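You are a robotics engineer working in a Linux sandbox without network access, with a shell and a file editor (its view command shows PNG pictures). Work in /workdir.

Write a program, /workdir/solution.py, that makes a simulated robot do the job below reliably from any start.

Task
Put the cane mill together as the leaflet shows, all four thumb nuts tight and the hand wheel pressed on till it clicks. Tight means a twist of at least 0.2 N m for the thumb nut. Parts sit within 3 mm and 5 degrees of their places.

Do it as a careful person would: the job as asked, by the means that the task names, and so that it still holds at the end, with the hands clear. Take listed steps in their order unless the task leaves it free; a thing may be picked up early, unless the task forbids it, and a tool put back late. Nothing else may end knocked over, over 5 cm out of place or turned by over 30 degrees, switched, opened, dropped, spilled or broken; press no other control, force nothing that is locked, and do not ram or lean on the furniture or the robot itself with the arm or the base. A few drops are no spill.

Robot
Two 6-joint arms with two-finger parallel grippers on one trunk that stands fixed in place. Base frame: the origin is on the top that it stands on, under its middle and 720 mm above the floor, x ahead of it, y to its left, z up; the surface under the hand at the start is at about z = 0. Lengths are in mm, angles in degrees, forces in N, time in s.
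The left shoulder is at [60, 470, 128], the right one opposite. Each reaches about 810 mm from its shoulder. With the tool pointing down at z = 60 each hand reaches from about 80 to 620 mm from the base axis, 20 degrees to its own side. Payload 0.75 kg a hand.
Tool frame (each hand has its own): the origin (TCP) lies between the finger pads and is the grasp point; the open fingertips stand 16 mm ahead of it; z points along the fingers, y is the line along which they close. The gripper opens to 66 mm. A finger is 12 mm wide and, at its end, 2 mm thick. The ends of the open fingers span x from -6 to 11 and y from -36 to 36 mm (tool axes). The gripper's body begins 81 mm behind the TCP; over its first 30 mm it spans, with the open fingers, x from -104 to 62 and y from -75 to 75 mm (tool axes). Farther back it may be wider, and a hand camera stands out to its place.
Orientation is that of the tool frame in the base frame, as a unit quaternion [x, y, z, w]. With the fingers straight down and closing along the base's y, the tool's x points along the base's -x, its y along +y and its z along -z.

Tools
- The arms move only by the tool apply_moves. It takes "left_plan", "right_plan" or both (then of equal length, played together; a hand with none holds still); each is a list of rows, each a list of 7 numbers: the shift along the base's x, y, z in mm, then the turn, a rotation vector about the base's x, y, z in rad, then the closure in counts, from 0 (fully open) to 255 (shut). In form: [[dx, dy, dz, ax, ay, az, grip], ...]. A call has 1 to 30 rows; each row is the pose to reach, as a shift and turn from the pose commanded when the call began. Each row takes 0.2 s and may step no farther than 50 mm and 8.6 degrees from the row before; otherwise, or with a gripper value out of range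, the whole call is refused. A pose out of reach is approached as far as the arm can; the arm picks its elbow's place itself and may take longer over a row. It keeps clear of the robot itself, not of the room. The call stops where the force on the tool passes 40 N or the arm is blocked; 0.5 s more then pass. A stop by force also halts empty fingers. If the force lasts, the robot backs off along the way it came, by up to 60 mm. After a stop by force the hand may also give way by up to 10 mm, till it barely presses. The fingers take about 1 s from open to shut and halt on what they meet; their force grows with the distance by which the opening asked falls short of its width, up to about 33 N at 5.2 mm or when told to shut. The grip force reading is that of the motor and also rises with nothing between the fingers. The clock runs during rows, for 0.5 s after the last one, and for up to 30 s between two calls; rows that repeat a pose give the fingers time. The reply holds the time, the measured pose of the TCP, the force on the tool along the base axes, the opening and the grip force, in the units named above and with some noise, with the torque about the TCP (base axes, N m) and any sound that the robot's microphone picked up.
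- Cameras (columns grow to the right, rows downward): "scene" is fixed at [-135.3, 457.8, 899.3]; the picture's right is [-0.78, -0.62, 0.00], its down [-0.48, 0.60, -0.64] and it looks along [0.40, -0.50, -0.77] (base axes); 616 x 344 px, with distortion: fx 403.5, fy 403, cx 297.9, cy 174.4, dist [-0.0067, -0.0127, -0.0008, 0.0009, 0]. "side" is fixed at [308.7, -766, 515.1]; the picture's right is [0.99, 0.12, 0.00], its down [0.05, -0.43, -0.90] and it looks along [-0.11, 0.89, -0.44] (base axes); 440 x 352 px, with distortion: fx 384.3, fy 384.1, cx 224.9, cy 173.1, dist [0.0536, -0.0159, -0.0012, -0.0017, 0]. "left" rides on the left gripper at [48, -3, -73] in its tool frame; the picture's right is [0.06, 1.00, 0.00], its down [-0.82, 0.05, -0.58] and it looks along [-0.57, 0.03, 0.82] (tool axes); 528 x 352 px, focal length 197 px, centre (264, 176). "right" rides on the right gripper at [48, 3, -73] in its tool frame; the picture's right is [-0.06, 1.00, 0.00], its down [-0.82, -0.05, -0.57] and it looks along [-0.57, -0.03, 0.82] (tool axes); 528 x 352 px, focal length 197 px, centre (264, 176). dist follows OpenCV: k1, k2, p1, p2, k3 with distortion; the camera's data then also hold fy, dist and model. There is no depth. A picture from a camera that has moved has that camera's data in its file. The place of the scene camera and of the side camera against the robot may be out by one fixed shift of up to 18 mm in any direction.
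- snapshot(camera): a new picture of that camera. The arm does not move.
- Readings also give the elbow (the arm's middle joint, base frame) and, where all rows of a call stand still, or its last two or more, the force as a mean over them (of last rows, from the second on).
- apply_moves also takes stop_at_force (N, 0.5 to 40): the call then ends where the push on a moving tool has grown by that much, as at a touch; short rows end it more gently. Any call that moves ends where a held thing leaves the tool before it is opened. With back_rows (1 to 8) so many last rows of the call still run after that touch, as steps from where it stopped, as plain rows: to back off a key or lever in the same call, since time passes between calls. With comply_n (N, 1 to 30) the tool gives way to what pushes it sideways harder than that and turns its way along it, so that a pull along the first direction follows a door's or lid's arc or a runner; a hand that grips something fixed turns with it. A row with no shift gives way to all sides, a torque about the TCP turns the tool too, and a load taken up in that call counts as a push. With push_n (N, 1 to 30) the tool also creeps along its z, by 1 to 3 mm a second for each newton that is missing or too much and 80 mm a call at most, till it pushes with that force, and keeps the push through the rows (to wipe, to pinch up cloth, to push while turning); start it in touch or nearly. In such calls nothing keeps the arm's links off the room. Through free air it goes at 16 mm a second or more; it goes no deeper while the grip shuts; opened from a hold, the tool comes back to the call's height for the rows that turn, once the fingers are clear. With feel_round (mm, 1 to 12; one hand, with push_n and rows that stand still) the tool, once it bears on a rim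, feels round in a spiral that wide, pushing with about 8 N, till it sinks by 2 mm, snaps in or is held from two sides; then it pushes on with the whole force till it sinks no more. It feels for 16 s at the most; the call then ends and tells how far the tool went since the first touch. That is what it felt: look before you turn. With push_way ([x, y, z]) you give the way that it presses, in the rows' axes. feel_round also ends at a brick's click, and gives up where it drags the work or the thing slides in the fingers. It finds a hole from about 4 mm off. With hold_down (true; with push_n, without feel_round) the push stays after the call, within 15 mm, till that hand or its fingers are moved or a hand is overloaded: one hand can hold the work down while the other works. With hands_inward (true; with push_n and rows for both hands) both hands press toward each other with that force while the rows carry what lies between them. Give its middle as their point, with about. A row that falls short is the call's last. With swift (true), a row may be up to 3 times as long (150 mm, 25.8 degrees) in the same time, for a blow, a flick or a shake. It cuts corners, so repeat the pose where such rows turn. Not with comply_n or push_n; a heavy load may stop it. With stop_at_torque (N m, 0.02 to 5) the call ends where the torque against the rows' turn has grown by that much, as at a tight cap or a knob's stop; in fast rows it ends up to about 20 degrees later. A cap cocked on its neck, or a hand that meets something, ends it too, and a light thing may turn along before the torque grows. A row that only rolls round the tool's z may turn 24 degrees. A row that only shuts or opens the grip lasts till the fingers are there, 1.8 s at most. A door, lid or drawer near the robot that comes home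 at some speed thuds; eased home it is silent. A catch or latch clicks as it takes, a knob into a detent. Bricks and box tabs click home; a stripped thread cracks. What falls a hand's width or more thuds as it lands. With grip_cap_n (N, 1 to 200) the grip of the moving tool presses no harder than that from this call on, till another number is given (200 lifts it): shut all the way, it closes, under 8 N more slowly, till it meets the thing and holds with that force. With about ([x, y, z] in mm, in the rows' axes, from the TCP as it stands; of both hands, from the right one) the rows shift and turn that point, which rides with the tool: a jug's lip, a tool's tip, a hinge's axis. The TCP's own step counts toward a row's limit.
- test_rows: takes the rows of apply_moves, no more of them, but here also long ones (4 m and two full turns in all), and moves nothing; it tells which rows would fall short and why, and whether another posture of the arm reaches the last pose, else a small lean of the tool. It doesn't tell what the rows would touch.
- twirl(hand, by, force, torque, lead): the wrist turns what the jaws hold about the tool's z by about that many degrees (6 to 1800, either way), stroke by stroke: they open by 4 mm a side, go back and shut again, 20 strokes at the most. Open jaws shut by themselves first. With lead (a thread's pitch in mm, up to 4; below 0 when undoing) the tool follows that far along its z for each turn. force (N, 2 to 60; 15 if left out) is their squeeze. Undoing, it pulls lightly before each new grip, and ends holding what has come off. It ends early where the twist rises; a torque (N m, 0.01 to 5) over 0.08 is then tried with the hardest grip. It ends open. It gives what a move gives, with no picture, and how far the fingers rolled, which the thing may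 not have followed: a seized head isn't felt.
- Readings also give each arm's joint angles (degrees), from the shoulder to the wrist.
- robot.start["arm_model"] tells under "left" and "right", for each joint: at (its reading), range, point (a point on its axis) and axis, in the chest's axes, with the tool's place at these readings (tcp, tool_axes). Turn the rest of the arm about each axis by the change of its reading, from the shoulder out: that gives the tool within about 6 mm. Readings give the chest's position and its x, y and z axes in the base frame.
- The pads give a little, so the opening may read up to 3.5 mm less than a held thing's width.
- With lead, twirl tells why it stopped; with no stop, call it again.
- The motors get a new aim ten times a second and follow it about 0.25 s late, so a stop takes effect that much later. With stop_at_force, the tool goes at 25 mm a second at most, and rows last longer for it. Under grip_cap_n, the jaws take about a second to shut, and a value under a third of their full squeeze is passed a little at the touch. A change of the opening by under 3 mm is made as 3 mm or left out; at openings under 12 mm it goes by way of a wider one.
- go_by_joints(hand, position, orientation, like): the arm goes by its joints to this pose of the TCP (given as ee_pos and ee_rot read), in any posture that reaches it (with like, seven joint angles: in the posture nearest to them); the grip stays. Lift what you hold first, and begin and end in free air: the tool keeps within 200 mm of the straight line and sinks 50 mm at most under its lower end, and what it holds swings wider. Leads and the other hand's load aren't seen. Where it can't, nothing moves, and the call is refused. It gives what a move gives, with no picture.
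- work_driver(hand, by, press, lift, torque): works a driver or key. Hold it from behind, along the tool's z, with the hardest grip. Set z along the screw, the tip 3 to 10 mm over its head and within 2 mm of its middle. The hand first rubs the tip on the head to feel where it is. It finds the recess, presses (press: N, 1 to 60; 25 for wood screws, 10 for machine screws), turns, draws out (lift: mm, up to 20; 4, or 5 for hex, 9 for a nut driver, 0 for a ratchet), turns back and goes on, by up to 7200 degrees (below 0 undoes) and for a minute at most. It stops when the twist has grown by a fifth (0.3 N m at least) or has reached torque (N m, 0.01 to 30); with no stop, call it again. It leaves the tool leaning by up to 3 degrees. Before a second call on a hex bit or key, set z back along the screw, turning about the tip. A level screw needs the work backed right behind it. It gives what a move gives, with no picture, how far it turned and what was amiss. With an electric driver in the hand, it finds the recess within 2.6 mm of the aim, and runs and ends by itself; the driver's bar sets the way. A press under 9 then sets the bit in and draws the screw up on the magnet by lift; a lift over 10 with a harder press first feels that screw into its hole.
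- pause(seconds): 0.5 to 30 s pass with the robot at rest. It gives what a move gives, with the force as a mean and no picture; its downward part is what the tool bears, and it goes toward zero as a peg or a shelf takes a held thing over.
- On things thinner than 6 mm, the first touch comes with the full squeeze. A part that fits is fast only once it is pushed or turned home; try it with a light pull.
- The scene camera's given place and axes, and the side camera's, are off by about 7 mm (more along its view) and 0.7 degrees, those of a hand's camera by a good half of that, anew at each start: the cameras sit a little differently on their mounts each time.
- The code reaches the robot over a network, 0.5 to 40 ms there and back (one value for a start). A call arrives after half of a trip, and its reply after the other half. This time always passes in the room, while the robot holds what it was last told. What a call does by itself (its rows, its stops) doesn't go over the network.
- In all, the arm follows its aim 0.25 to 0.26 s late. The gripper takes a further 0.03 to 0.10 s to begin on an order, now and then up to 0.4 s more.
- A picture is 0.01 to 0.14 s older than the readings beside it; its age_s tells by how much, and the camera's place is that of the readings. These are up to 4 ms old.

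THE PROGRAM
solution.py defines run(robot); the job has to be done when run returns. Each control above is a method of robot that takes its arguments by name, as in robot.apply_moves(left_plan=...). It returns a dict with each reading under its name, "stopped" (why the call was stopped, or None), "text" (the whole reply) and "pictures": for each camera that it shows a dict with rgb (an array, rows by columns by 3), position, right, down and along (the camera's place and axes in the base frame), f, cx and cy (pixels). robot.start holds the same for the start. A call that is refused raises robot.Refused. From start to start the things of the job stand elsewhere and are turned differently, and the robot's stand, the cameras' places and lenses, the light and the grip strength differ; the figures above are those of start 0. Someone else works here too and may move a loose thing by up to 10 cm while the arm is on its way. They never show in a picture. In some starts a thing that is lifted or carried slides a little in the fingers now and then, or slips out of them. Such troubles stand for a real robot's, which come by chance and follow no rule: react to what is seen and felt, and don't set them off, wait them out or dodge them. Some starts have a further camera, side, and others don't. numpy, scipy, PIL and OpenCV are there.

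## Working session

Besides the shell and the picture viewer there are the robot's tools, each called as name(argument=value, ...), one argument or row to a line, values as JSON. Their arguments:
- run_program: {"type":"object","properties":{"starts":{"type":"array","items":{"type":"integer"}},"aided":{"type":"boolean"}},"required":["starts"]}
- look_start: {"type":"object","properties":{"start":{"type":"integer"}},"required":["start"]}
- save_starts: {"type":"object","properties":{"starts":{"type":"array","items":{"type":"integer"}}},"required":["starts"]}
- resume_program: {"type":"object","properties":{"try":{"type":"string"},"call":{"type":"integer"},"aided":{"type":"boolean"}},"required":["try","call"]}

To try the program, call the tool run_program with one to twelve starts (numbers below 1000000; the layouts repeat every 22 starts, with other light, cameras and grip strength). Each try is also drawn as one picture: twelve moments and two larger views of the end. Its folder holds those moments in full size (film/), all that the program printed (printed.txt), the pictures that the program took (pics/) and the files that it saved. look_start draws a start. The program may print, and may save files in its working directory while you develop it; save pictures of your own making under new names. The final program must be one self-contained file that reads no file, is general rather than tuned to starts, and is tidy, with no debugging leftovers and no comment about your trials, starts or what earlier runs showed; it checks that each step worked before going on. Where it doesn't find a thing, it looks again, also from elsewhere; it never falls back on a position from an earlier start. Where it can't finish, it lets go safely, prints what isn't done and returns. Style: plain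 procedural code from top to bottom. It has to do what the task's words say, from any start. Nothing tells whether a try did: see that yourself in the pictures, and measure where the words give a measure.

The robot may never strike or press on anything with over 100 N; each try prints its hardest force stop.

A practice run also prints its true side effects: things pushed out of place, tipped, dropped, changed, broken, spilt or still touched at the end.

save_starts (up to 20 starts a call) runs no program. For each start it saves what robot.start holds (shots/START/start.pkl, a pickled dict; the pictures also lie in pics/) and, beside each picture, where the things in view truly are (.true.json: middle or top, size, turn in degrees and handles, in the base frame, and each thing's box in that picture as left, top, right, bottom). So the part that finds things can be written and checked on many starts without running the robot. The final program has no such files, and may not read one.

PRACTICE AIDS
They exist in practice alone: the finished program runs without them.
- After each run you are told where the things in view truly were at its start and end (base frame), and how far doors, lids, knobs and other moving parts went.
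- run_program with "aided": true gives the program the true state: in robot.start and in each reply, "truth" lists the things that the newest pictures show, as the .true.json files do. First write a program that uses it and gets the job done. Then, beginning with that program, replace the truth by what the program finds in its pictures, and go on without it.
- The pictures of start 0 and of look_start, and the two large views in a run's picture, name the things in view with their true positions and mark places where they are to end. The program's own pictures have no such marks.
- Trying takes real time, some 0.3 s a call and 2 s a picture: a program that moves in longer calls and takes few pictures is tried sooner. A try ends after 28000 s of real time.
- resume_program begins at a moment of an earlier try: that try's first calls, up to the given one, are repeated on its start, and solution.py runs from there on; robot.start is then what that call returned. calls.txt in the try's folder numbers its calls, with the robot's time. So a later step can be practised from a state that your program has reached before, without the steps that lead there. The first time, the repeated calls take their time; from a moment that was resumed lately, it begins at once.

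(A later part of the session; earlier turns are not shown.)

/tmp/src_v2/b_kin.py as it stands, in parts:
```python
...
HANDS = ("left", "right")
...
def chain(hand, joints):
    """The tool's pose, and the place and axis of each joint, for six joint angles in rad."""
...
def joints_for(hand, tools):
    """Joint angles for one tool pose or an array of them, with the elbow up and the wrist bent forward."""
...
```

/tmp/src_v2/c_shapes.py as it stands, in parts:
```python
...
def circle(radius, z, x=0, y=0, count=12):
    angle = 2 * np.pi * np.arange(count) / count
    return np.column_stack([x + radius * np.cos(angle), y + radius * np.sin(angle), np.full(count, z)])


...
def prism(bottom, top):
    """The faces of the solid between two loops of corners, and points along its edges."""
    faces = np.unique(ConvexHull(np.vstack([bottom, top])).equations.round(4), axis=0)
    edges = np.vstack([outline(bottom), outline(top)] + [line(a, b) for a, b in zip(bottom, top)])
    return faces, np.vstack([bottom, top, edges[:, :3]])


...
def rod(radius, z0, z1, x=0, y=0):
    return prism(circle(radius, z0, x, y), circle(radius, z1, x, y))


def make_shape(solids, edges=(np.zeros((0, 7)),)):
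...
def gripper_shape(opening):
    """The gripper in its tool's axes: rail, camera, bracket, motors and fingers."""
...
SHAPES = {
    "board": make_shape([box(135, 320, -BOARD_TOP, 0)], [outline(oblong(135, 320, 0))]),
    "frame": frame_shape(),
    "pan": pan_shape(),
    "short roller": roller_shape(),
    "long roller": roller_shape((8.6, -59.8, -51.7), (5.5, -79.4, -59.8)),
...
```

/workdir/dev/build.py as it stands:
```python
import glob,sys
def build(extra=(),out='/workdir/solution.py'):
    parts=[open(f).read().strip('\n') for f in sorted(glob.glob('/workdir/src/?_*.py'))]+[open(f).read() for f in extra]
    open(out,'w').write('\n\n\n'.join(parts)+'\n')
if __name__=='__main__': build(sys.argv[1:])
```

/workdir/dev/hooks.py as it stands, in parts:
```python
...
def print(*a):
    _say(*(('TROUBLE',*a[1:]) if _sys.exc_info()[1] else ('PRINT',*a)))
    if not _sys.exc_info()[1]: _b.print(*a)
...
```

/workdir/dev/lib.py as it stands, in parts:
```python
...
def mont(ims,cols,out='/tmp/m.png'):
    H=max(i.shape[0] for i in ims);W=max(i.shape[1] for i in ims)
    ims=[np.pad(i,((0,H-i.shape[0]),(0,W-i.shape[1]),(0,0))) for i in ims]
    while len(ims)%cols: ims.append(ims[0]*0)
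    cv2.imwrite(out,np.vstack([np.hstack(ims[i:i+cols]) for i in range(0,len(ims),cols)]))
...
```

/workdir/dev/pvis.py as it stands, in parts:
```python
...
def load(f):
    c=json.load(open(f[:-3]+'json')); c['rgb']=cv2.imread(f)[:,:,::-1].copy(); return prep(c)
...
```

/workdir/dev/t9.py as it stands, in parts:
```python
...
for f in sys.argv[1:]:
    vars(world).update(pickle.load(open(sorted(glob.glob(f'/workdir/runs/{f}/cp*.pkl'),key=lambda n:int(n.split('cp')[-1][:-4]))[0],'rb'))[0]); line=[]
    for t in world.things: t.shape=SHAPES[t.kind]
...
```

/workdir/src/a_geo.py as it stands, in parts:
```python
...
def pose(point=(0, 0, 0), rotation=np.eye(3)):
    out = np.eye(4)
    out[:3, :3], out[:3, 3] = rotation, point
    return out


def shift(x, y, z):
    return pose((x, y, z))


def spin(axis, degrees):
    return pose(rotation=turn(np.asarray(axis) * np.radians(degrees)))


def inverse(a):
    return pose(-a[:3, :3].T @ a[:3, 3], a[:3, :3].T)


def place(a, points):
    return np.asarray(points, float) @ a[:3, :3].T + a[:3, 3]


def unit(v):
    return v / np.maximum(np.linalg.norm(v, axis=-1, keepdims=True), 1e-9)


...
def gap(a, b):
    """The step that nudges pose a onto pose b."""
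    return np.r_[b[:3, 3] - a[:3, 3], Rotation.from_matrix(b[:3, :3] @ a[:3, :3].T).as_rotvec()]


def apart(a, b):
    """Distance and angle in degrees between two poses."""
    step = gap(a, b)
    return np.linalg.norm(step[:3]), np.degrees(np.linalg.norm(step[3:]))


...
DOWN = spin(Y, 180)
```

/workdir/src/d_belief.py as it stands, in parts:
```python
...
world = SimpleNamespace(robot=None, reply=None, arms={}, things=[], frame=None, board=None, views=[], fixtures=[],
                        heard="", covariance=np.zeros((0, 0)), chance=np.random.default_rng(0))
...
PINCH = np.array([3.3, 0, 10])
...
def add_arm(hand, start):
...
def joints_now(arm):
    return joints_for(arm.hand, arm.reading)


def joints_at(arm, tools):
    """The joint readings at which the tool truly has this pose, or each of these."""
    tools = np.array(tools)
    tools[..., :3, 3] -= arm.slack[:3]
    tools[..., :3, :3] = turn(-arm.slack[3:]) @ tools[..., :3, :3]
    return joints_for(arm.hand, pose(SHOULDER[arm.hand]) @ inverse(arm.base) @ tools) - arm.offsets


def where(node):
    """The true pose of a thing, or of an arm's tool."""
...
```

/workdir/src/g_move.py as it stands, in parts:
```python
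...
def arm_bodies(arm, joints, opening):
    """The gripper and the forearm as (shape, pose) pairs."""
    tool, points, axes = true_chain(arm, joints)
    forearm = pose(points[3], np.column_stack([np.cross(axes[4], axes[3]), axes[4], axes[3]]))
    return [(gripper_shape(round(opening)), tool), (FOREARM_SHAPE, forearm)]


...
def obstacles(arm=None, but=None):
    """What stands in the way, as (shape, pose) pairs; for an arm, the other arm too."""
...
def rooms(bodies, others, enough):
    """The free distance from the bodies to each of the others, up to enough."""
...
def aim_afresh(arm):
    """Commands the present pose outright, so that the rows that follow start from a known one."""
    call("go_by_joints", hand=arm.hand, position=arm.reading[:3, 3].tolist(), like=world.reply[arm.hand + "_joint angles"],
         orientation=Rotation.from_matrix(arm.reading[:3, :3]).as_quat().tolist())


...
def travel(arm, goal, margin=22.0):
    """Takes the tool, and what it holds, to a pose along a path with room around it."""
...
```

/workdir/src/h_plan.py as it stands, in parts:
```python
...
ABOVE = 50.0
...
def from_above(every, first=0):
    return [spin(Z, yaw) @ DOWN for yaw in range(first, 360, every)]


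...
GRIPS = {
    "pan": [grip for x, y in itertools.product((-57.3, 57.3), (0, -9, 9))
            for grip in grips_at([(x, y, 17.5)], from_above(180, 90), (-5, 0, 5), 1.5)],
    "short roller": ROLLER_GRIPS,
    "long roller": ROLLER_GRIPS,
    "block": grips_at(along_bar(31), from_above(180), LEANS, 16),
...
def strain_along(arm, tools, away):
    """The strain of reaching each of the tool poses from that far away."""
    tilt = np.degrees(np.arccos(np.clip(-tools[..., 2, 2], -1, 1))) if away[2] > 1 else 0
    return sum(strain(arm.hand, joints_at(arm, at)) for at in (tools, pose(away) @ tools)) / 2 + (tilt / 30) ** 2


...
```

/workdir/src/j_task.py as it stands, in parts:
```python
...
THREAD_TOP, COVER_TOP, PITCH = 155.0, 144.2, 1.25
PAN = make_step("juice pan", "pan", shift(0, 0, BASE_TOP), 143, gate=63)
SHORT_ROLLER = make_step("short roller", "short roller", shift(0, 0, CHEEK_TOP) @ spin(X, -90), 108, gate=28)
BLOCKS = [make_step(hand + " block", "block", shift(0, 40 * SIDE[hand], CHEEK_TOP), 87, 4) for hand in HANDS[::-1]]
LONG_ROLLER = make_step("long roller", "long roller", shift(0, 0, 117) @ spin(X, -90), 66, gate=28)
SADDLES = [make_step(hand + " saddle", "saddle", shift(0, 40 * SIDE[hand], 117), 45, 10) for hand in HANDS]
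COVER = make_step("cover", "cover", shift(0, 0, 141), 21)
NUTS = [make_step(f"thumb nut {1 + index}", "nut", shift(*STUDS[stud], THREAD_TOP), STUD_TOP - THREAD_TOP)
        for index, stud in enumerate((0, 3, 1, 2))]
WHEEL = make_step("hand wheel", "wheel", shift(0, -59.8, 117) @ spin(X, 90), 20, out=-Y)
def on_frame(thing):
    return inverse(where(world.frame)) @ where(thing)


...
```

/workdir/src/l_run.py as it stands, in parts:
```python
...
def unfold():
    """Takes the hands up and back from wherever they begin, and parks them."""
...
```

```bash
cd /workdir/dev; cp -r ../src /tmp/src_v3; cat > t13.py <<'EOF'
# feasibility of lifting displaced parts, by family of grips
from lib import *
def grips2(points,facings,leans,width,tilts=(0,),pinch=PINCH):
    return [SimpleNamespace(at=pose(point)@facing@spin(X,tilt)@spin(Y,lean)@inverse(pose(pinch)),width=width,tilt=tilt,lean=lean,cost=(lean/22)**2+(tilt/8)**2+np.linalg.norm(np.subtract(point,points[0]))/25)
            for point,facing,lean,tilt in itertools.product(points,facings,leans,tilts)]
W=range(-48,49,8); T=(0,-10,10,-20,20,-30,30)
FAM={'pan':[GRIPS['pan'],[g for x,y in itertools.product((-57.3,57.3),(0,-9,9,-18,18)) for g in grips2([(x,y,17.5)],from_above(180,90),(-30,-15,0,15,30),1.5)]+[g for x,y in itertools.product((0,-20,20,-40,40),(-28.7,28.7)) for g in grips2([(x,y,17.5)],from_above(180),(-30,-15,0,15,30),1.5)]],
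 'block':[GRIPS['block'],grips2([(x,0,31) for x in (0,-10,10,-20,20,-30,30)],from_above(180),W,16),grips2([(x,0,31) for x in (0,-15,15,-30,30)],from_above(180),range(-48,49,12),16,T)],
 'saddle':[GRIPS['saddle'],grips2([(x,0,16) for x in (0,-10,10,-20,20,-30,30)],from_above(180),W,16),grips2([(x,0,16) for x in (0,-15,15,-30,30)],from_above(180),range(-48,49,12),16,T)],
 'cover':[GRIPS['cover'],grips2([(0,0,12.5)],from_above(15),W,16.7)],
 'nut':[GRIPS['nut'],grips2([(0,0,10.5)],from_above(10),range(-56,57,8),25.7),grips2([(0,0,10.5)],from_above(10),range(-56,57,8),25.7,T[:5])],
 'wheel':[GRIPS['wheel'],grips2([(0,0,19)],from_above(18),(-24,-12,0,12,24),27.8)]}
def quick(arm,tool,opening,others):
    for s in (0,.2,.5,1):
        if rooms(arm_bodies(arm,joints_at(arm,pose(s*ABOVE*Z)@tool),opening),others,1.5).min()<1: return False
    return True
def liftable(thing,grips,extra=20):
    start=where(thing); others=obstacles(but=thing)+[(thing.shape,start)]
    c=np.array([strain_along(a,start@np.array([g.at for g in grips]),ABOVE*Z) for a in world.arms.values()])+[g.cost for g in grips]
    for i in np.argsort(c,axis=None):
        h,w=np.unravel_index(i,c.shape)
        if np.isinf(c[h,w]): return None
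        if quick(world.arms[HANDS[h]],start@grips[w].at,grips[w].width+extra,others): return grips[w]
rng=np.random.default_rng(int(sys.argv[1]))
for f in sys.argv[2:]:
    vars(world).update(pickle.load(open(sorted(glob.glob(f'/workdir/runs/{f}/cp*.pkl'),key=lambda n:int(n.split('cp')[-1][:-4]))[0],'rb'))[0])
    for t in world.things: t.shape=SHAPES[t.kind]
    for step in (PAN,SHORT_ROLLER,*BLOCKS,LONG_ROLLER,*SADDLES,COVER,*NUTS,WHEEL):
        frame=where(world.frame)
        thing=step.thing=min((t for t in world.things if t.kind==step.kind and not t.parent),key=lambda t:apart(where(t),frame@step.seat)[0])
        home=thing.local; out=[]
        for k in range(12 if step.kind in FAM else 0):
            for _ in range(200):
                a=rng.uniform(0,6.283); d=rng.uniform(30,100); thing.local=shift(d*np.cos(a),d*np.sin(a),0)@home
                P=place(inverse(where(world.board))@thing.local,thing.shape.skin)
                if (abs(P[:,:2])<[133,318]).all() and rooms([(thing.shape,shift(0,0,16)@thing.local)],obstacles(but=thing),15).min()>=14 and rooms([(thing.shape,thing.local)],[(world.frame.shape,frame)],15).min()>14: break
            else: continue
            for n,fam in enumerate(FAM[step.kind]):
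                g=liftable(thing,fam)
                if g: break
            else: n='X'
            out.append(str(n) if n==0 else f' {n}{on_frame(thing)[:2,3].round().astype(int)}'+(f't{g.tilt}l{g.lean} ' if g else ' '))
        if out: print(f[-2:],step.kind,''.join(out),flush=True)
        thing.parent=world.frame; thing.local=step.seat if step.kind!='nut' else shift(*step.seat[:2,3],COVER_TOP)
EOF
(timeout 550 python3 t13.py 1 038_start14 038_start16 038_start17 > /tmp/a.txt 2>&1 & timeout 550 python3 t13.py 2 038_start19 038_start18 038_start23 > /tmp/b.txt 2>&1; wait); cat /tmp/a.txt /tmp/b.txt | grep -v " 000000000000$"
```

```text
14 saddle 0000000000 2[  22 -118]t10l0  2[  18 -123]t10l-12 
14 nut 00 X[-108    8] 0000 X[-103   -5]  1[-109   20]t0l-8 0 X[-110   -3] 0
14 nut 0000000000 X[-102  -30] 0
16 pan 0000000000
16 saddle  2[   9 -118]t20l-12 000 2[  37 -119]t10l0 0000000
16 nut 00 X[-103  -57]  X[-108   35]  X[-104  -13]  X[-108   27] 00000 X[-104  -42] 
16 nut 00 X[-112  -23] 0000 X[-106  -47] 0 X[-103  -25] 0 X[-106  -61] 
16 nut 000 X[-113  -24] 00000000
16 wheel 0000000000 1[-116 -173]t0l12 0
17 pan 0000000 1[  0 163]t0l0 0
17 saddle  2[  22 -120]t10l-12  2[  26 -119]t10l-12 0000 2[   8 -123]t10l-12  1[  -7 -122]t0l16 0 2[ -39 -121]t10l0 0 1[  -6 -124]t0l16 
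17 saddle 0000 2[ -14 -119]t10l0 0000000
17 nut  1[-109   31]t0l-8 0000 1[-125    6]t0l-16 00000 X[-108   12] 
17 nut 000000 X[-122    8] 0 X[-111  -43]  1[-134    0]t0l40 00
17 nut  X[-113  -15] 00000000000
19 pan 00000 1[  2 160]t0l0 
19 saddle 00000 2[  17 -122]t10l-12 0 2[  13 -123]t10l-12 0000
19 saddle 0 1[ -63 -118]t0l8 0000000000
19 nut 0 X[-107   16] 0000 X[-103   30]  X[-105   12] 0000
19 nut 00 1[-112   29]t0l32 0 1[-121   19]t0l-48 0 1[-120    7]t0l-56 0 X[-104   10] 000
19 nut 000000 X[-103  -26] 0 X[-102  -33] 000
19 nut 0 X[-118    2] 0 1[-122   14]t0l-48 00000000
18 pan  1[  0 158]t0l0 000
18 block 00000000 1[ 15 258]t0l0 000
18 saddle 0 2[ -63 -119]t10l0  2[  17 -120]t10l-12 0 2[  28 -118]t10l0  2[  42 -122]t10l0  2[  18 -120]t10l-12 0 2[ -36 -121]t10l0 000
18 nut 0 X[-105  -13]  X[-102   30] 000 X[-103   36] 00000
18 nut 000 X[-107   -4] 0000 X[-107   12] 0 X[-104   -3] 0
18 nut  X[-120    8] 00000000000
23 pan 0000000000
23 saddle  2[  23 -122]t10l-12 00 2[  45 -119]t10l0 0000000 2[  39 -119]t10l0 
23 nut  X[-102  -18] 0 X[-105  -19] 0000 X[-106    7]  1[-116   15]t0l-8 000
23 nut 0 1[-123   24]t0l8  1[-114  -43]t0l-8 000 X[-114  -18] 00000
23 nut  X[-102    4] 00000000000
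```

```bash
cd /workdir; cp solution.py /tmp/solution_keep.py; grep -rn "76\.4\|joint 1" --include=*.txt --include=*.py -l . | head; grep -rhn "out of reach" runs/*/trace.txt | sed 's/.*! *//' | sed 's/[0-9.]\+/N/g' | sort | uniq -c | sort -rn | head; grep -rh "joint 1\|body" runs/0[0-2]*/printed.txt | cut -c1-240 | head -20
```

```text
./src/b_kin.py
./solution.py
./runs/038_start23/calls.txt
./runs/038_start23/solution.py
./runs/038_start23/trace.txt
./runs/023_start0/calls.txt
./runs/033_start1/solution.py
./runs/027_start0/calls.txt
./runs/027_start0/trace.txt
./runs/033_start4/solution.py
      5 N: N  Ns TROUBLE a pose is out of reach
      4 right hand out of reach, approached as far as the arm can: row N (row N: joint N at its end (N is at the shoulder); short by N mm and N degrees)
      4 N:N Ns TROUBLE hand wheel: a pose is out of reach
      4 N: N Ns TROUBLE a pose is out of reach
      3 right hand out of reach, approached as far as the arm can: row N (row N: the arm would meet the robot's body; short by N mm and N degrees)
      2 left hand out of reach, approached as far as the arm can: row N (row N: joint N at its end (N is at the shoulder); short by N mm and N degrees)
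      1 N: N  Ns TROUBLE thumb nut N: a pose is out of reach
      1 N: N  Ns ERROR RuntimeError('a pose is out of reach') ['run:N', 'run:N', 'assemble:N', 'carry_out:N', 'carry_out:N', 'recover:N', 'recover:N', 'retreat:N', 'glide:N', 'follow:N', 'call:N', 'call:N', 'need:N']
      1 N:  N  Ns ERROR RuntimeError('a pose is out of reach') ['run:N', 'run:N', 'assemble:N', 'carry_out:N', 'carry_out:N', 'recover:N', 'recover:N', 'retreat:N', 'glide:N', 'follow:N', 'call:N', 'call:N', 'need:N']
left [160, 30, 30] left hand would fall short: row 1 (row 1: the arm would meet the robot's body; short by 18.0 mm and 0.0 degrees; no clear posture reaches the last pose from here; it does with the tool turned by [-15.0, 0.0, 0.0] degrees 
left [140, 30, 30] left hand would fall short: row 1 (row 1: the arm would meet the robot's body; short by 70.0 mm and 0.0 degrees; no clear posture reaches the last pose from here; it does with the tool turned by [-11.0, 11.0, 0.0] degrees
left [115, 30, 30] left hand would fall short: row 1 (row 1: the arm would meet the robot's body; short by 119.0 mm and 0.0 degrees; no clear posture reaches the last pose from here; it does with the tool turned by [0.0, 15.0, 0.0] degrees 
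left [90, 30, 30] left hand would fall short: row 1 (row 1: the arm would meet the robot's body; short by 154.0 mm and 0.0 degrees; no clear posture reaches the last pose from here; it does with the tool turned by [-21.0, 21.0, -1.0] degree
left [60, 30, 30] left hand would fall short: row 1 (row 1: the arm would meet the robot's body; short by 190.0 mm and 0.0 degrees; no clear posture reaches the last pose from here)
left [120, 230, 40] left hand would fall short: row 1 (row 1: the arm would meet the robot's body; short by 7.0 mm and 0.0 degrees; another posture of the arm reaches the last pose)
left [100, 230, 40] left hand would fall short: row 1 (row 1: the arm would meet the robot's body; short by 42.0 mm and 0.0 degrees; no clear posture reaches the last pose from here; it does with the tool turned by [-11.0, 11.0, 0.0] degree
left [80, 230, 40] left hand would fall short: row 1 (row 1: the arm would meet the robot's body; short by 71.0 mm and 0.0 degrees; no clear posture reaches the last pose from here; it does with the tool turned by [-11.0, 11.0, 0.0] degrees
right [115, -30, 30] right hand would fall short: row 1 (row 1: the arm would meet the robot's body; short by 114.0 mm and 0.0 degrees; no clear posture reaches the last pose from here; it does with the tool turned by [0.0, 15.0, 0.0] degre
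```

```bash
cd /workdir; grep -h -B3 "robot's body" runs/038_start11/trace.txt runs/038_start12/trace.txt | cut -c1-200 | head -14; cat > /tmp/probe.py <<'EOF'

def run(robot):
    import pickle
    world.robot, world.reply = robot, robot.start
    for hand in HANDS: add_arm(hand, robot.start)
    unfold()
    rng=np.random.default_rng(int(abs(robot.start['right_ee_pos'][0]))); out=[]
    arm=world.arms['right']
    travel(arm, shift(230,-150,200)@DOWN); aim_afresh(arm)
    while len(out)<500:
        tool=shift(rng.uniform(95,175),rng.uniform(-90,70),rng.uniform(22,75))@spin(X,rng.uniform(-10,65))@spin(Y,rng.uniform(-15,35))@spin(Z,rng.uniform(0,360))@DOWN
        j=joints_for('right',tool); d=np.degrees(j)
        if not(66<d[0]<88 and abs(d[5])<165 and 15<d[4]<122 and abs(d[3])<150 and d[2]>33): continue
        j0=joints_now(arm)
        rows=[[*gap(arm.reading,chain('right',j0+s*(j-j0))[0]),0] for s in np.linspace(0,1,9)[1:]]
        try: r=robot.test_rows(right_plan=rows)['text']
        except robot.Refused as e: r='REFUSED '+str(e)
        out.append((tool,j,r))
    pickle.dump(out,open('probe.pkl','wb'))
EOF
python3 dev/build.py /tmp/probe.py
```

```text
 590 1037s STEP fit thumb nut 3
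 591 1039s      l 20 [-11.7 378.1  17. ] F [ 2 -3  4] w 38.5  [205.5 378.4 236.8]   
 592 1040s      r 1 [-1.8 -0.1  1.1] F [1 1 2] w 45.5  [ 199.4 -376.5  231.4]   
 593 1041s      r 21 [ -86.2  336.7 -160.8] F [-1 -8  0] w 45.5  [108.  -72.  122.9] !  right hand out of reach, approached as far as the arm can: row 18 (row 18: the arm would meet the robot's body; 
--
 595 1041s      r 1 [-0. -0. -0.] F [0 2 2] w 57.4  [107.7 -73.  118.3]   
 596 1041s      r 1 [ 0.1  1.9 13.7] F [ 0  0 -4] w 57.4  [107.4 -75.6 121.9]   
 597 1042s      r 2 [-1.1  1.6 14.5] F [ 0  0 -4] w 57.4  [107.  -74.1 134.5]   
 598 1042s      r 3 [ 0.7  1.4 28.9] F [ 0 -1 -4] w 57.4  [107.2 -73.6 136. ] !  right hand out of reach, approached as far as the arm can: row 1 (row 1: the arm would meet the robot's body; short by 
--
 454  855s      l 17 [-79.2 326.5  22.7] F [ 1 -2  3] w 39.1  [209.7 380.5 238.2]   
 455  855s      r 1 [-2.5 -0.8 -0.3] F [3 2 4] w 46.1  [ 204.5 -383.3  229.1]   
 456  859s      r 30 [-69.1 388.3  17.5] F [2 1 3] w 46.1  [138.3   5.5 241.9]   
 457  859s      r 9 [ -20.5  -14.6 -165.3] F [0 1 3] w 46.1  [120.7  -2.2 104.6] !  right hand out of reach, approached as far as the arm can: row 8 (row 8: the arm would meet the robot's body; short 
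```

run_program(
  starts=[0,1],
)

```text
start 0: the program ran to its end; ended at 17 s after 508 calls; force stops 0; side effects: none; picture: runs/039_start0/film.png
truly, at the start (base frame, mm): cane mill frame middle [266.0, -3.0, 93.0], turned -94.0 degrees; short roller middle [127.0, 234.0, 35.0], turned -4.0 degrees; long roller middle [201.0, 227.0, 35.0], turned -4.0 degrees; juice pan middle [307.0, 155.0, 24.0], turned -94.0 degrees; nylon block middle [321.0, 284.0, 33.0], turned -94.0 degrees; brass saddle middle [286.0, -157.0, 24.0], turned -94.0 degrees; nylon block middle [317.0, 229.0, 33.0], turned -94.0 degrees; brass saddle middle [152.0, -148.0, 24.0], turned -94.0 degrees; mill cover middle [283.0, -260.0, 23.0], turned -94.0 degrees; thumb nut middle [131.0, 96.0, 20.0], turned -94.0 degrees; thumb nut middle [127.0, 36.0, 20.0], turned -94.0 degrees; thumb nut middle [123.0, -24.0, 20.0], turned -94.0 degrees; thumb nut middle [119.0, -84.0, 20.0], turned -94.0 degrees; hand wheel middle [140.0, -252.0, 41.0], turned -94.0 degrees; cane mill leaflet middle [497.0, 23.0, 333.0], turned -88.0 degrees; cane mill board middle [222.0, 0.0, 12.0], turned -94.0 degrees
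truly, at the end (base frame, mm): cane mill frame middle [266.0, -3.0, 93.0], turned -94.0 degrees; short roller middle [127.0, 234.0, 35.0], turned -4.0 degrees; long roller middle [201.0, 227.0, 35.0], turned -4.0 degrees; juice pan middle [307.0, 155.0, 24.0], turned -94.0 degrees; nylon block middle [321.0, 284.0, 33.0], turned -94.0 degrees; brass saddle middle [286.0, -157.0, 24.0], turned -94.0 degrees; nylon block middle [317.0, 229.0, 33.0], turned -94.0 degrees; brass saddle middle [152.0, -148.0, 24.0], turned -94.0 degrees; mill cover middle [283.0, -260.0, 23.0], turned -94.0 degrees; thumb nut middle [131.0, 96.0, 20.0], turned -94.0 degrees; thumb nut middle [127.0, 36.0, 20.0], turned -94.0 degrees; thumb nut middle [123.0, -24.0, 20.0], turned -94.0 degrees; thumb nut middle [119.0, -84.0, 20.0], turned -94.0 degrees; hand wheel middle [140.0, -252.0, 41.0], turned -94.0 degrees; cane mill board middle [222.0, 0.0, 12.0], turned -94.0 degrees; cane mill leaflet middle [497.0, 23.0, 333.0], turned -88.0 degrees

start 1: the program ran to its end; ended at 28 s after 508 calls; force stops 0; side effects: none; picture: runs/039_start1/film.png
truly, at the start (base frame, mm): cane mill frame middle [254.0, -5.0, 93.0], turned -88.0 degrees; short roller middle [92.0, 217.0, 35.0], turned 2.0 degrees; long roller middle [166.0, 218.0, 35.0], turned 2.0 degrees; juice pan middle [279.0, 156.0, 24.0], turned -88.0 degrees; nylon block middle [279.0, 286.0, 33.0], turned -88.0 degrees; brass saddle middle [289.0, -156.0, 24.0], turned -88.0 degrees; nylon block middle [281.0, 231.0, 33.0], turned -88.0 degrees; brass saddle middle [154.0, -160.0, 24.0], turned -88.0 degrees; mill cover middle [295.0, -259.0, 23.0], turned -88.0 degrees; thumb nut middle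 [109.0, 80.0, 20.0], turned -88.0 degrees; thumb nut middle [111.0, 20.0, 20.0], turned -88.0 degrees; thumb nut middle [113.0, -39.0, 20.0], turned -88.0 degrees; thumb nut middle [115.0, -99.0, 20.0], turned -88.0 degrees; hand wheel middle [152.0, -265.0, 41.0], turned -88.0 degrees; cane mill leaflet middle [502.0, -3.0, 333.0], turned -93.0 degrees; cane mill board middle [209.0, -6.0, 12.0], turned -88.0 degrees
truly, at the end (base frame, mm): cane mill frame middle [254.0, -5.0, 93.0], turned -88.0 degrees; short roller middle [92.0, 217.0, 35.0], turned 2.0 degrees; long roller middle [166.0, 218.0, 35.0], turned 2.0 degrees; juice pan middle [279.0, 156.0, 24.0], turned -88.0 degrees; nylon block middle [279.0, 286.0, 33.0], turned -88.0 degrees; brass saddle middle [289.0, -156.0, 24.0], turned -88.0 degrees; nylon block middle [281.0, 231.0, 33.0], turned -88.0 degrees; brass saddle middle [154.0, -160.0, 24.0], turned -88.0 degrees; mill cover middle [295.0, -259.0, 23.0], turned -88.0 degrees; thumb nut middle [109.0, 80.0, 20.0], turned -88.0 degrees; thumb nut middle [111.0, 20.0, 20.0], turned -88.0 degrees; thumb nut middle [113.0, -39.0, 20.0], turned -88.0 degrees; thumb nut middle [115.0, -99.0, 20.0], turned -88.0 degrees; hand wheel middle [152.0, -265.0, 41.0], turned -88.0 degrees; cane mill board middle [209.0, -6.0, 12.0], turned -88.0 degrees; cane mill leaflet middle [502.0, -3.0, 333.0], turned -93.0 degrees
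```

```bash
cd /workdir/dev; cat > t14.py <<'EOF'
from lib import *
import re,collections
D=pickle.load(open('/workdir/runs/039_start0/probe.pkl','rb'))+pickle.load(open('/workdir/runs/039_start1/probe.pkl','rb'))
print(collections.Counter(re.sub(r'[-\d.]+','N',r)[:130] for _,_,r in D).most_common(8))
rows=[]
for tool,j,r in D:
    ok='short' not in r
    m=re.findall(r'row (\d)',r); 
    _,pts,ax=chain('right',j)
    rows.append((ok,np.degrees(j[0]),*np.degrees(j[1:]),*pts[3],*tool[:3,3],min(np.linalg.norm(place(tool,gripper_shape(66).skin)[:,:2],axis=1)),int(m[0]) if m else 0))
R=np.array(rows,float)
for a in range(66,88):
    s=R[(R[:,1]>=a)&(R[:,1]<a+1)]
    print(a,len(s),int(s[:,0].sum()),'fail min dist',np.sort(s[s[:,0]==0,13])[::-1][:5].round(),'ok',np.sort(s[s[:,0]==1,13])[:5].round())
np.save('/tmp/R.npy',R)
EOF
python3 t14.py
```

```text
[('every row is in reach', 588), ("right hand would fall short: row N, N, N (row N: the arm would meet the robot's body; short by N mm and N degrees; no clear postur", 119), ("right hand would fall short: row N, N (row N: the arm would meet the robot's body; short by N mm and N degrees; no clear posture r", 103), ("right hand would fall short: row N (row N: the arm would meet the robot's body; short by N mm and N degrees; no clear posture reac", 82), ("right hand would fall short: row N (row N: the arm would meet the robot's body; short by N mm and N degrees; another posture of th", 45), ("right hand would fall short: row N, N, N, N (row N: the arm would meet the robot's body; short by N mm and N degrees; no clear pos", 37), ('right hand would fall short: row N, N (row N: joint N at its end (N is at the shoulder); short by N mm and N degrees; another post', 12), ('right hand would fall short: row N, N (row N: joint N at its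 end (N is at the shoulder); short by N mm and N degrees; no clear pos', 6)]
66 58 53 fail min dist [140. 128. 121. 105.  90.] ok [70. 74. 77. 81. 86.]
67 41 39 fail min dist [105.  95.] ok [68. 72. 77. 79. 86.]
68 63 61 fail min dist [100.  88.] ok [60. 68. 74. 76. 76.]
69 62 54 fail min dist [123. 117. 115. 104.  90.] ok [61. 64. 67. 69. 72.]
70 70 63 fail min dist [116. 102.  97.  94.  87.] ok [60. 62. 62. 65. 72.]
71 71 63 fail min dist [122. 101.  98.  73.  67.] ok [60. 65. 67. 70. 73.]
72 61 53 fail min dist [111. 108. 104.  92.  89.] ok [53. 57. 59. 64. 64.]
73 64 54 fail min dist [116. 114.  94.  91.  84.] ok [50. 52. 53. 63. 63.]
74 64 59 fail min dist [121.  75.  72.  51.  49.] ok [45. 48. 49. 50. 54.]
75 45 41 fail min dist [92. 91. 77. 43.] ok [34. 45. 48. 53. 54.]
76 46 41 fail min dist [98. 86. 74. 60. 47.] ok [31. 42. 45. 49. 51.]
77 53 7 fail min dist [109. 109. 108. 106. 106.] ok [41. 48. 61. 66. 76.]
78 33 0 fail min dist [113. 104. 100.  95.  88.] ok []
79 46 0 fail min dist [99. 97. 95. 94. 94.] ok []
80 38 0 fail min dist [111. 102. 100.  92.  90.] ok []
81 26 0 fail min dist [91. 89. 86. 85. 74.] ok []
82 33 0 fail min dist [99. 76. 73. 70. 68.] ok []
83 28 0 fail min dist [71. 70. 68. 66. 64.] ok []
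84 27 0 fail min dist [85. 76. 67. 67. 66.] ok []
85 28 0 fail min dist [85. 77. 72. 61. 58.] ok []
86 29 0 fail min dist [81. 74. 71. 63. 62.] ok []
87 14 0 fail min dist [69. 57. 50. 42. 34.] ok []
```

```bash
cd /workdir/dev; cat >> t14.py <<'EOF'
print('fails')
k=0
for (tool,j,r),row in zip(D,R):
    if not row[0] and row[1]<77 and 'body' in r:
        k+=1
        if k<34: print(np.degrees(j).round(),tool[:3,3].round(),row[7:10].round(),int(row[13]),re.findall(r'short by [\d.]+ mm and [\d.]+',r),'other' if 'another' in r else '')
s=R[(R[:,1]>76.5)&(R[:,1]<77.5)]; print(sorted((round(a,2),int(b)) for a,b in s[:,[1,0]]))
EOF
python3 t14.py | sed -n '/fails/,$p' | sed 's/np.float64//g'; grep -A0 "^ *\(593\|457\)" ../runs/038_start11/calls.txt ../runs/038_start12/calls.txt | cut -c1-100
```

```text
fails
[ 73.  11. 135. 103.  25. 157.] [102. -64.  24.] [ 144. -201.  164.] 103 ['short by 25.0 mm and 215.0'] other
[ 70.  18. 129. 148.  34. 148.] [166.   1.  49.] [ 165. -178.  140.] 87 ['short by 27.0 mm and 197.0'] other
[  77.   25.   89.    5.   74. -110.] [143. -49.  60.] [165. -27. 258.] 47 ['short by 15.0 mm and 207.0'] other
[  71.   23.   91.   25.   64. -126.] [133. -13.  72.] [201. -48. 257.] 63 ['short by 18.0 mm and 240.0'] other
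[  74.   29.   85.   25.   77. -146.] [104. -20.  60.] [190. -15. 240.] 75 ['short by 19.0 mm and 228.0'] other
[  75.    7.  123.   -3.   22. -125.] [174. -66.  50.] [ 146. -156.  226.] 121 ['short by 16.0 mm and 302.0'] other
[ 72.  22. 116. 124.  19. 143.] [171.  41.  44.] [ 174. -121.  161.] 66 ['short by 25.0 mm and 174.0'] other
[  72.   22.   93.   24.   49. -128.] [158.  25.  75.] [199. -51. 255.] 67 ['short by 19.0 mm and 257.0'] other
[  69.   28.   90.   25.   73. -133.] [139. -42.  40.] [225. -43. 220.] 88 ['short by 14.0 mm and 182.0'] other
[ 73.  10. 139. 142.  26. 125.] [127. -56.  39.] [ 135. -217.  157.] 114 ['short by 32.0 mm and 186.0'] other
[ 74.  13. 135. 145.  37. 146.] [119. -19.  66.] [ 139. -199.  150.] 91 ['short by 28.0 mm and 181.0'] other
[  73.   46.   59.   28.   82. -161.] [131.  66.  44.] [224.  52. 221.] 92 ['short by 22.0 mm and 202.0'] other
[  77.   10.  120.    4.   32. -113.] [145. -75.  30.] [ 138. -136.  220.] 98 ['short by 19.0 mm and 312.0'] other
[  70.   28.   96.   40.   44. -142.] [146.  31.  23.] [209. -55. 193.] 69 ['short by 21.0 mm and 262.0'] other
[  76.   44.   55.   17.   94. -161.] [129.  31.  69.] [195.  60. 256.] 91 ['short by 18.0 mm and 187.0'] other
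[  68.   40.   74.   33.   70. -136.] [154.  44.  28.] [248.   8. 200.] 99 ['short by 19.0 mm and 201.0'] other
[  74.    9.  118.   32.   46. -161.] [ 97. -78.  58.] [ 157. -138.  238.] 83 ['short by 17.0 mm and 267.0'] other
[  73.   33.   80.   29.   81. -162.] [100.  -9.  62.] [203.  -2. 233.] 70 ['short by 19.0 mm and 218.0'] other
[  73.   15.  102.   15.   66. -115.] [127. -81.  72.] [176. -86. 265.] 76 ['short by 14.0 mm and 228.0'] other
[ 73.   5. 140. 141.  27. 144.] [130. -53.  71.] [ 137. -222.  176.] 107 ['short by 27.0 mm and 172.0'] other
[  70.   21.  102.   30.   59. -159.] [122. -44.  45.] [200. -80. 226.] 93 ['short by 14.0 mm and 196.0'] other
[  70.   20.  100.   36.   61. -145.] [112. -33.  65.] [205. -78. 236.] 89 ['short by 16.0 mm and 245.0'] other
[  69.   21.  106.   49.   54. -151.] [100. -22.  51.] [203. -94. 207.] 82 ['short by 17.0 mm and 266.0'] other
[  74.   44.   58.   29.   91. -133.] [106.  43.  70.] [210.  53. 240.] 65 ['short by 23.0 mm and 242.0'] other
[  74.   29.   89.   45.   51. -139.] [101.  64.  70.] [190. -25. 225.] 42 ['short by 26.0 mm and 297.0'] other
[  68.   20.  102.   40.   60. -163.] [117. -33.  64.] [214. -88. 229.] 95 ['short by 14.0 mm and 218.0'] other
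[  75.   54.   41.   24.  101. -161.] [115.  57.  56.] [207.  87. 231.] 92 ['short by 22.0 mm and 203.0'] other
[  75.   30.   83.   21.   72. -134.] [116.  -5.  53.] [186.  -9. 240.] 51 ['short by 22.0 mm and 247.0'] other
[ 77.  33.  84.  23.  63. 116.] [102.  22.  23.] [169.  -1. 210.] 59 ['short by 4.0 mm and 1.0'] 
[ 72.  21. 125. 143.  25. 148.] [160.  10.  24.] [ 160. -155.  137.] 69 ['short by 28.0 mm and 198.0'] other
[  73.   27.   88.   33.   50. -128.] [130.  54.  72.] [193. -30. 243.] 54 ['short by 24.0 mm and 287.0'] other
[  73.    7.  120.   39.   41. -152.] [ 97. -70.  64.] [ 160. -150.  236.] 88 ['short by 15.0 mm and 290.0'] other
[  72.   39.   66.   29.   86. -113.] [121.  28.  75.] [223.  28. 247.] 73 ['short by 21.0 mm and 239.0'] other
[((76.52), 1), ((76.55), 1), ((76.55), 1), ((76.56), 1), ((76.58), 1), ((76.58), 1), ((76.63), 1), ((76.66), 1), ((76.66), 1), ((76.71), 0), ((76.76), 1), ((76.79), 0), ((76.85), 1), ((76.86), 1), ((76.87), 1), ((76.88), 1), ((76.88), 1), ((76.88), 1), ((76.89), 1), ((76.89), 1), ((76.9), 0), ((76.93), 1), ((76.96), 1), ((76.96), 1), ((76.97), 1), ((77.03), 0), ((77.03), 1), ((77.04), 0), ((77.04), 1), ((77.05), 0), ((77.07), 1), ((77.08), 1), ((77.1), 0), ((77.11), 0), ((77.13), 0), ((77.17), 0), ((77.17), 1), ((77.2), 1), ((77.23), 0), ((77.25), 0), ((77.26), 0), ((77.29), 0), ((77.31), 0), ((77.31), 0), ((77.31), 1), ((77.34), 0), ((77.38), 0), ((77.49), 0), ((77.49), 0)]
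../runs/038_start11/calls.txt:457 696.6 s apply_moves
--
../runs/038_start11/calls.txt:593 882.3 s apply_moves
--
../runs/038_start12/calls.txt:457 685.2 s apply_moves
--
../runs/038_start12/calls.txt:593 860.9 s apply_moves
```

```bash
cd /workdir; python3 -c "
import cv2,numpy as np
a=cv2.imread('shots/0/pics/000_scene.png'); import glob
print(glob.glob('shots/0/pics/*png'))
b=cv2.imread('shots/0/pics/000_side.png')
a=cv2.resize(a,None,fx=1.6,fy=1.6,interpolation=cv2.INTER_CUBIC); b=cv2.resize(b,None,fx=1.6,fy=1.6,interpolation=cv2.INTER_CUBIC)
H=max(a.shape[0],b.shape[0]); cv2.imwrite('/tmp/m.png',np.hstack([np.pad(i,((0,H-i.shape[0]),(0,0),(0,0))) for i in (a,b)]))"
```

```text
['shots/0/pics/000_scene.png', 'shots/0/pics/000_left.png', 'shots/0/pics/000_right.png', 'shots/0/pics/000_side.png']
```

View /tmp/m.png

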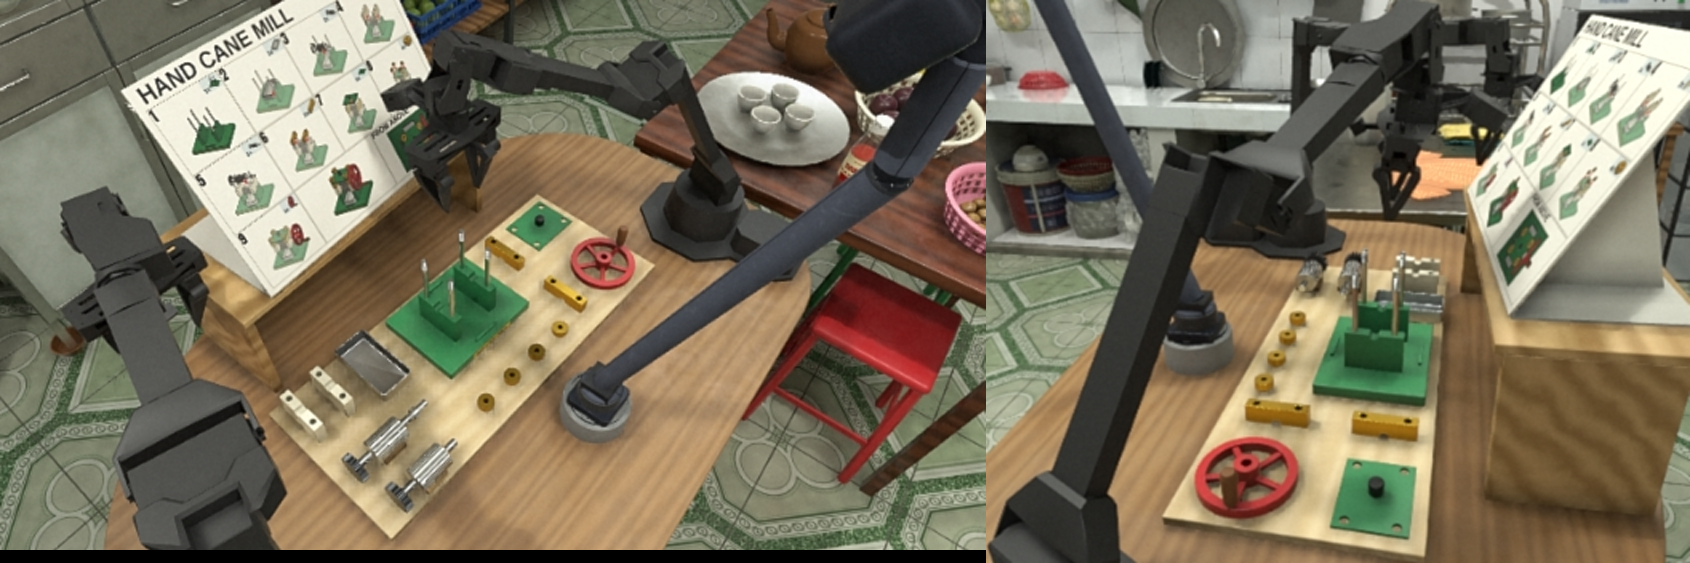

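```bash
cd /workdir/dev; cat > t15.py <<'EOF'
from lib import *
ims=[]
TR=make_shape([rod(52,0,75),prism(circle(34,75,-10),circle(34,500,-190))])
for s in (0,2):
  st=pickle.load(open(f'/workdir/shots/{s}/start.pkl','rb'))
  for cam in ('side','scene'):
    if cam not in st['pictures']: continue
    p=st['pictures'][cam]; im=cv2.resize(np.asarray(p['rgb'])[:,:,::-1],None,fx=3,fy=3,interpolation=cv2.INTER_CUBIC)
    Rm=np.array([p['right'],p['down'],p['along']]); 
    def pr(P):
        q=(P-np.array(p['position']))@Rm.T; return (q[:,:2]/q[:,2:]*p['f']+[p['cx'],p['cy']])*3
    for u in pr(TR.skin): cv2.circle(im,tuple(int(v) for v in u),1,(255,0,255),-1)
    c=pr(np.array([[-40,0,150.]]))[0].astype(int); ims.append(np.pad(im,((500,500),(500,500),(0,0)))[c[1]+150:c[1]+850,c[0]+250:c[0]+750])
mont(ims,4)
EOF
python3 t15.py
```

```text
(no output)
```

View /tmp/m.png

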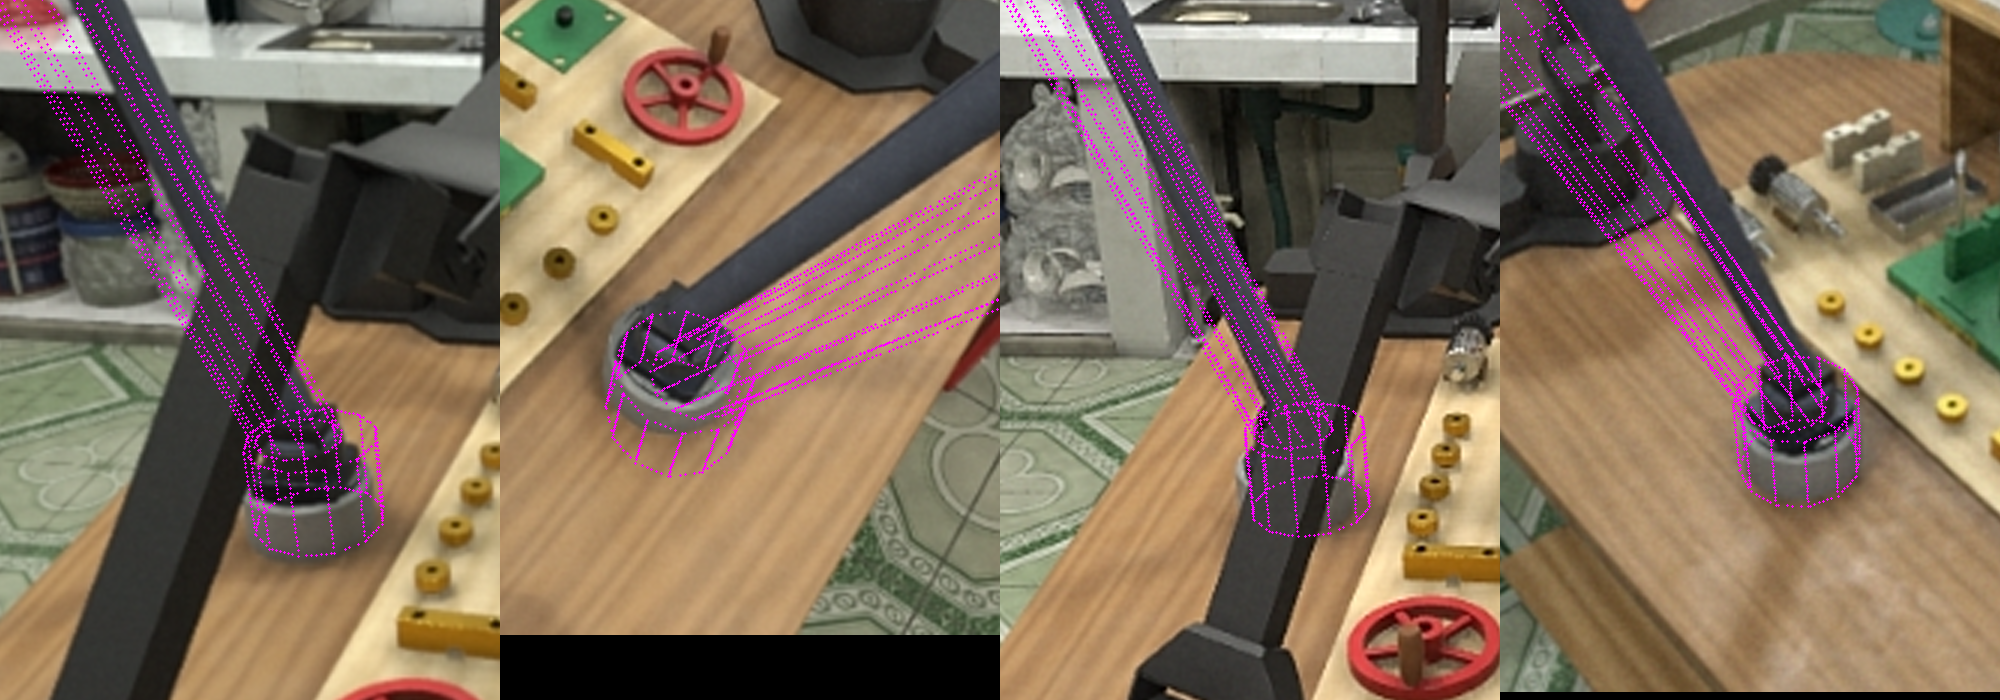

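```bash
cd /workdir/dev; cat > t16.py <<'EOF'
from lib import *
clicks={(0,'side'):((300,410),(88,0)),(0,'scene'):((200,300),(500,98)),(2,'side'):((295,400),(85,0)),(2,'scene'):((275,330),(75,0))}
for s in (0,2):
  st=pickle.load(open(f'/workdir/shots/{s}/start.pkl','rb')); pl=[]
  for cam in ('side','scene'):
    p=st['pictures'][cam]; Rm=np.array([p['right'],p['down'],p['along']]); o=np.array(p['position'])
    q=(np.array([-40,0,150.])-o)@Rm.T; c=((q[:2]/q[2]*p['f']+[p['cx'],p['cy']])*3).astype(int)
    rays=[np.r_[((np.array(u)+[c[0]-250,c[1]-350])/3-[p['cx'],p['cy']])/p['f'],1]@Rm for u in clicks[s,cam]]
    n=unit(np.cross(*rays)); pl.append((n,n@o))
  for z in (75,150,250,400): print(s,z,np.linalg.solve([n[:2] for n,_ in pl],[d-n[2]*z for n,d in pl]))
ims=[]
TR=make_shape([rod(52,0,75),prism(circle(34,75,0),circle(34,500,-120))])
for s in (0,1,2,3,4,5,6,7,9,10,11,12):
    st=pickle.load(open(f'/workdir/shots/{s}/start.pkl','rb'))
    cam='side' if 'side' in st['pictures'] else 'scene'
    p=st['pictures'][cam]; im=cv2.resize(np.asarray(p['rgb'])[:,:,::-1],None,fx=2,fy=2,interpolation=cv2.INTER_CUBIC)
    Rm=np.array([p['right'],p['down'],p['along']]); 
    def pr(P):
        q=(P-np.array(p['position']))@Rm.T; return (q[:,:2]/q[:,2:]*p['f']+[p['cx'],p['cy']])*2
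    for u in pr(TR.skin[::3]): cv2.circle(im,tuple(int(v) for v in u),1,(255,0,255),-1)
    c=pr(np.array([[-40,0,170.]]))[0].astype(int); ims.append(np.pad(im,((500,500),(500,500),(0,0)))[c[1]+300:c[1]+700,c[0]+370:c[0]+630])
mont(ims,6)
EOF
python3 t16.py
```

```text
0 75 [ 28.77 -41.21]
0 150 [  0.75 -41.24]
0 250 [-36.6  -41.28]
0 400 [-92.64 -41.35]
2 75 [ 11.78 -14.04]
2 150 [-17.15 -15.94]
2 250 [-55.71 -18.48]
2 400 [-113.56  -22.28]
```

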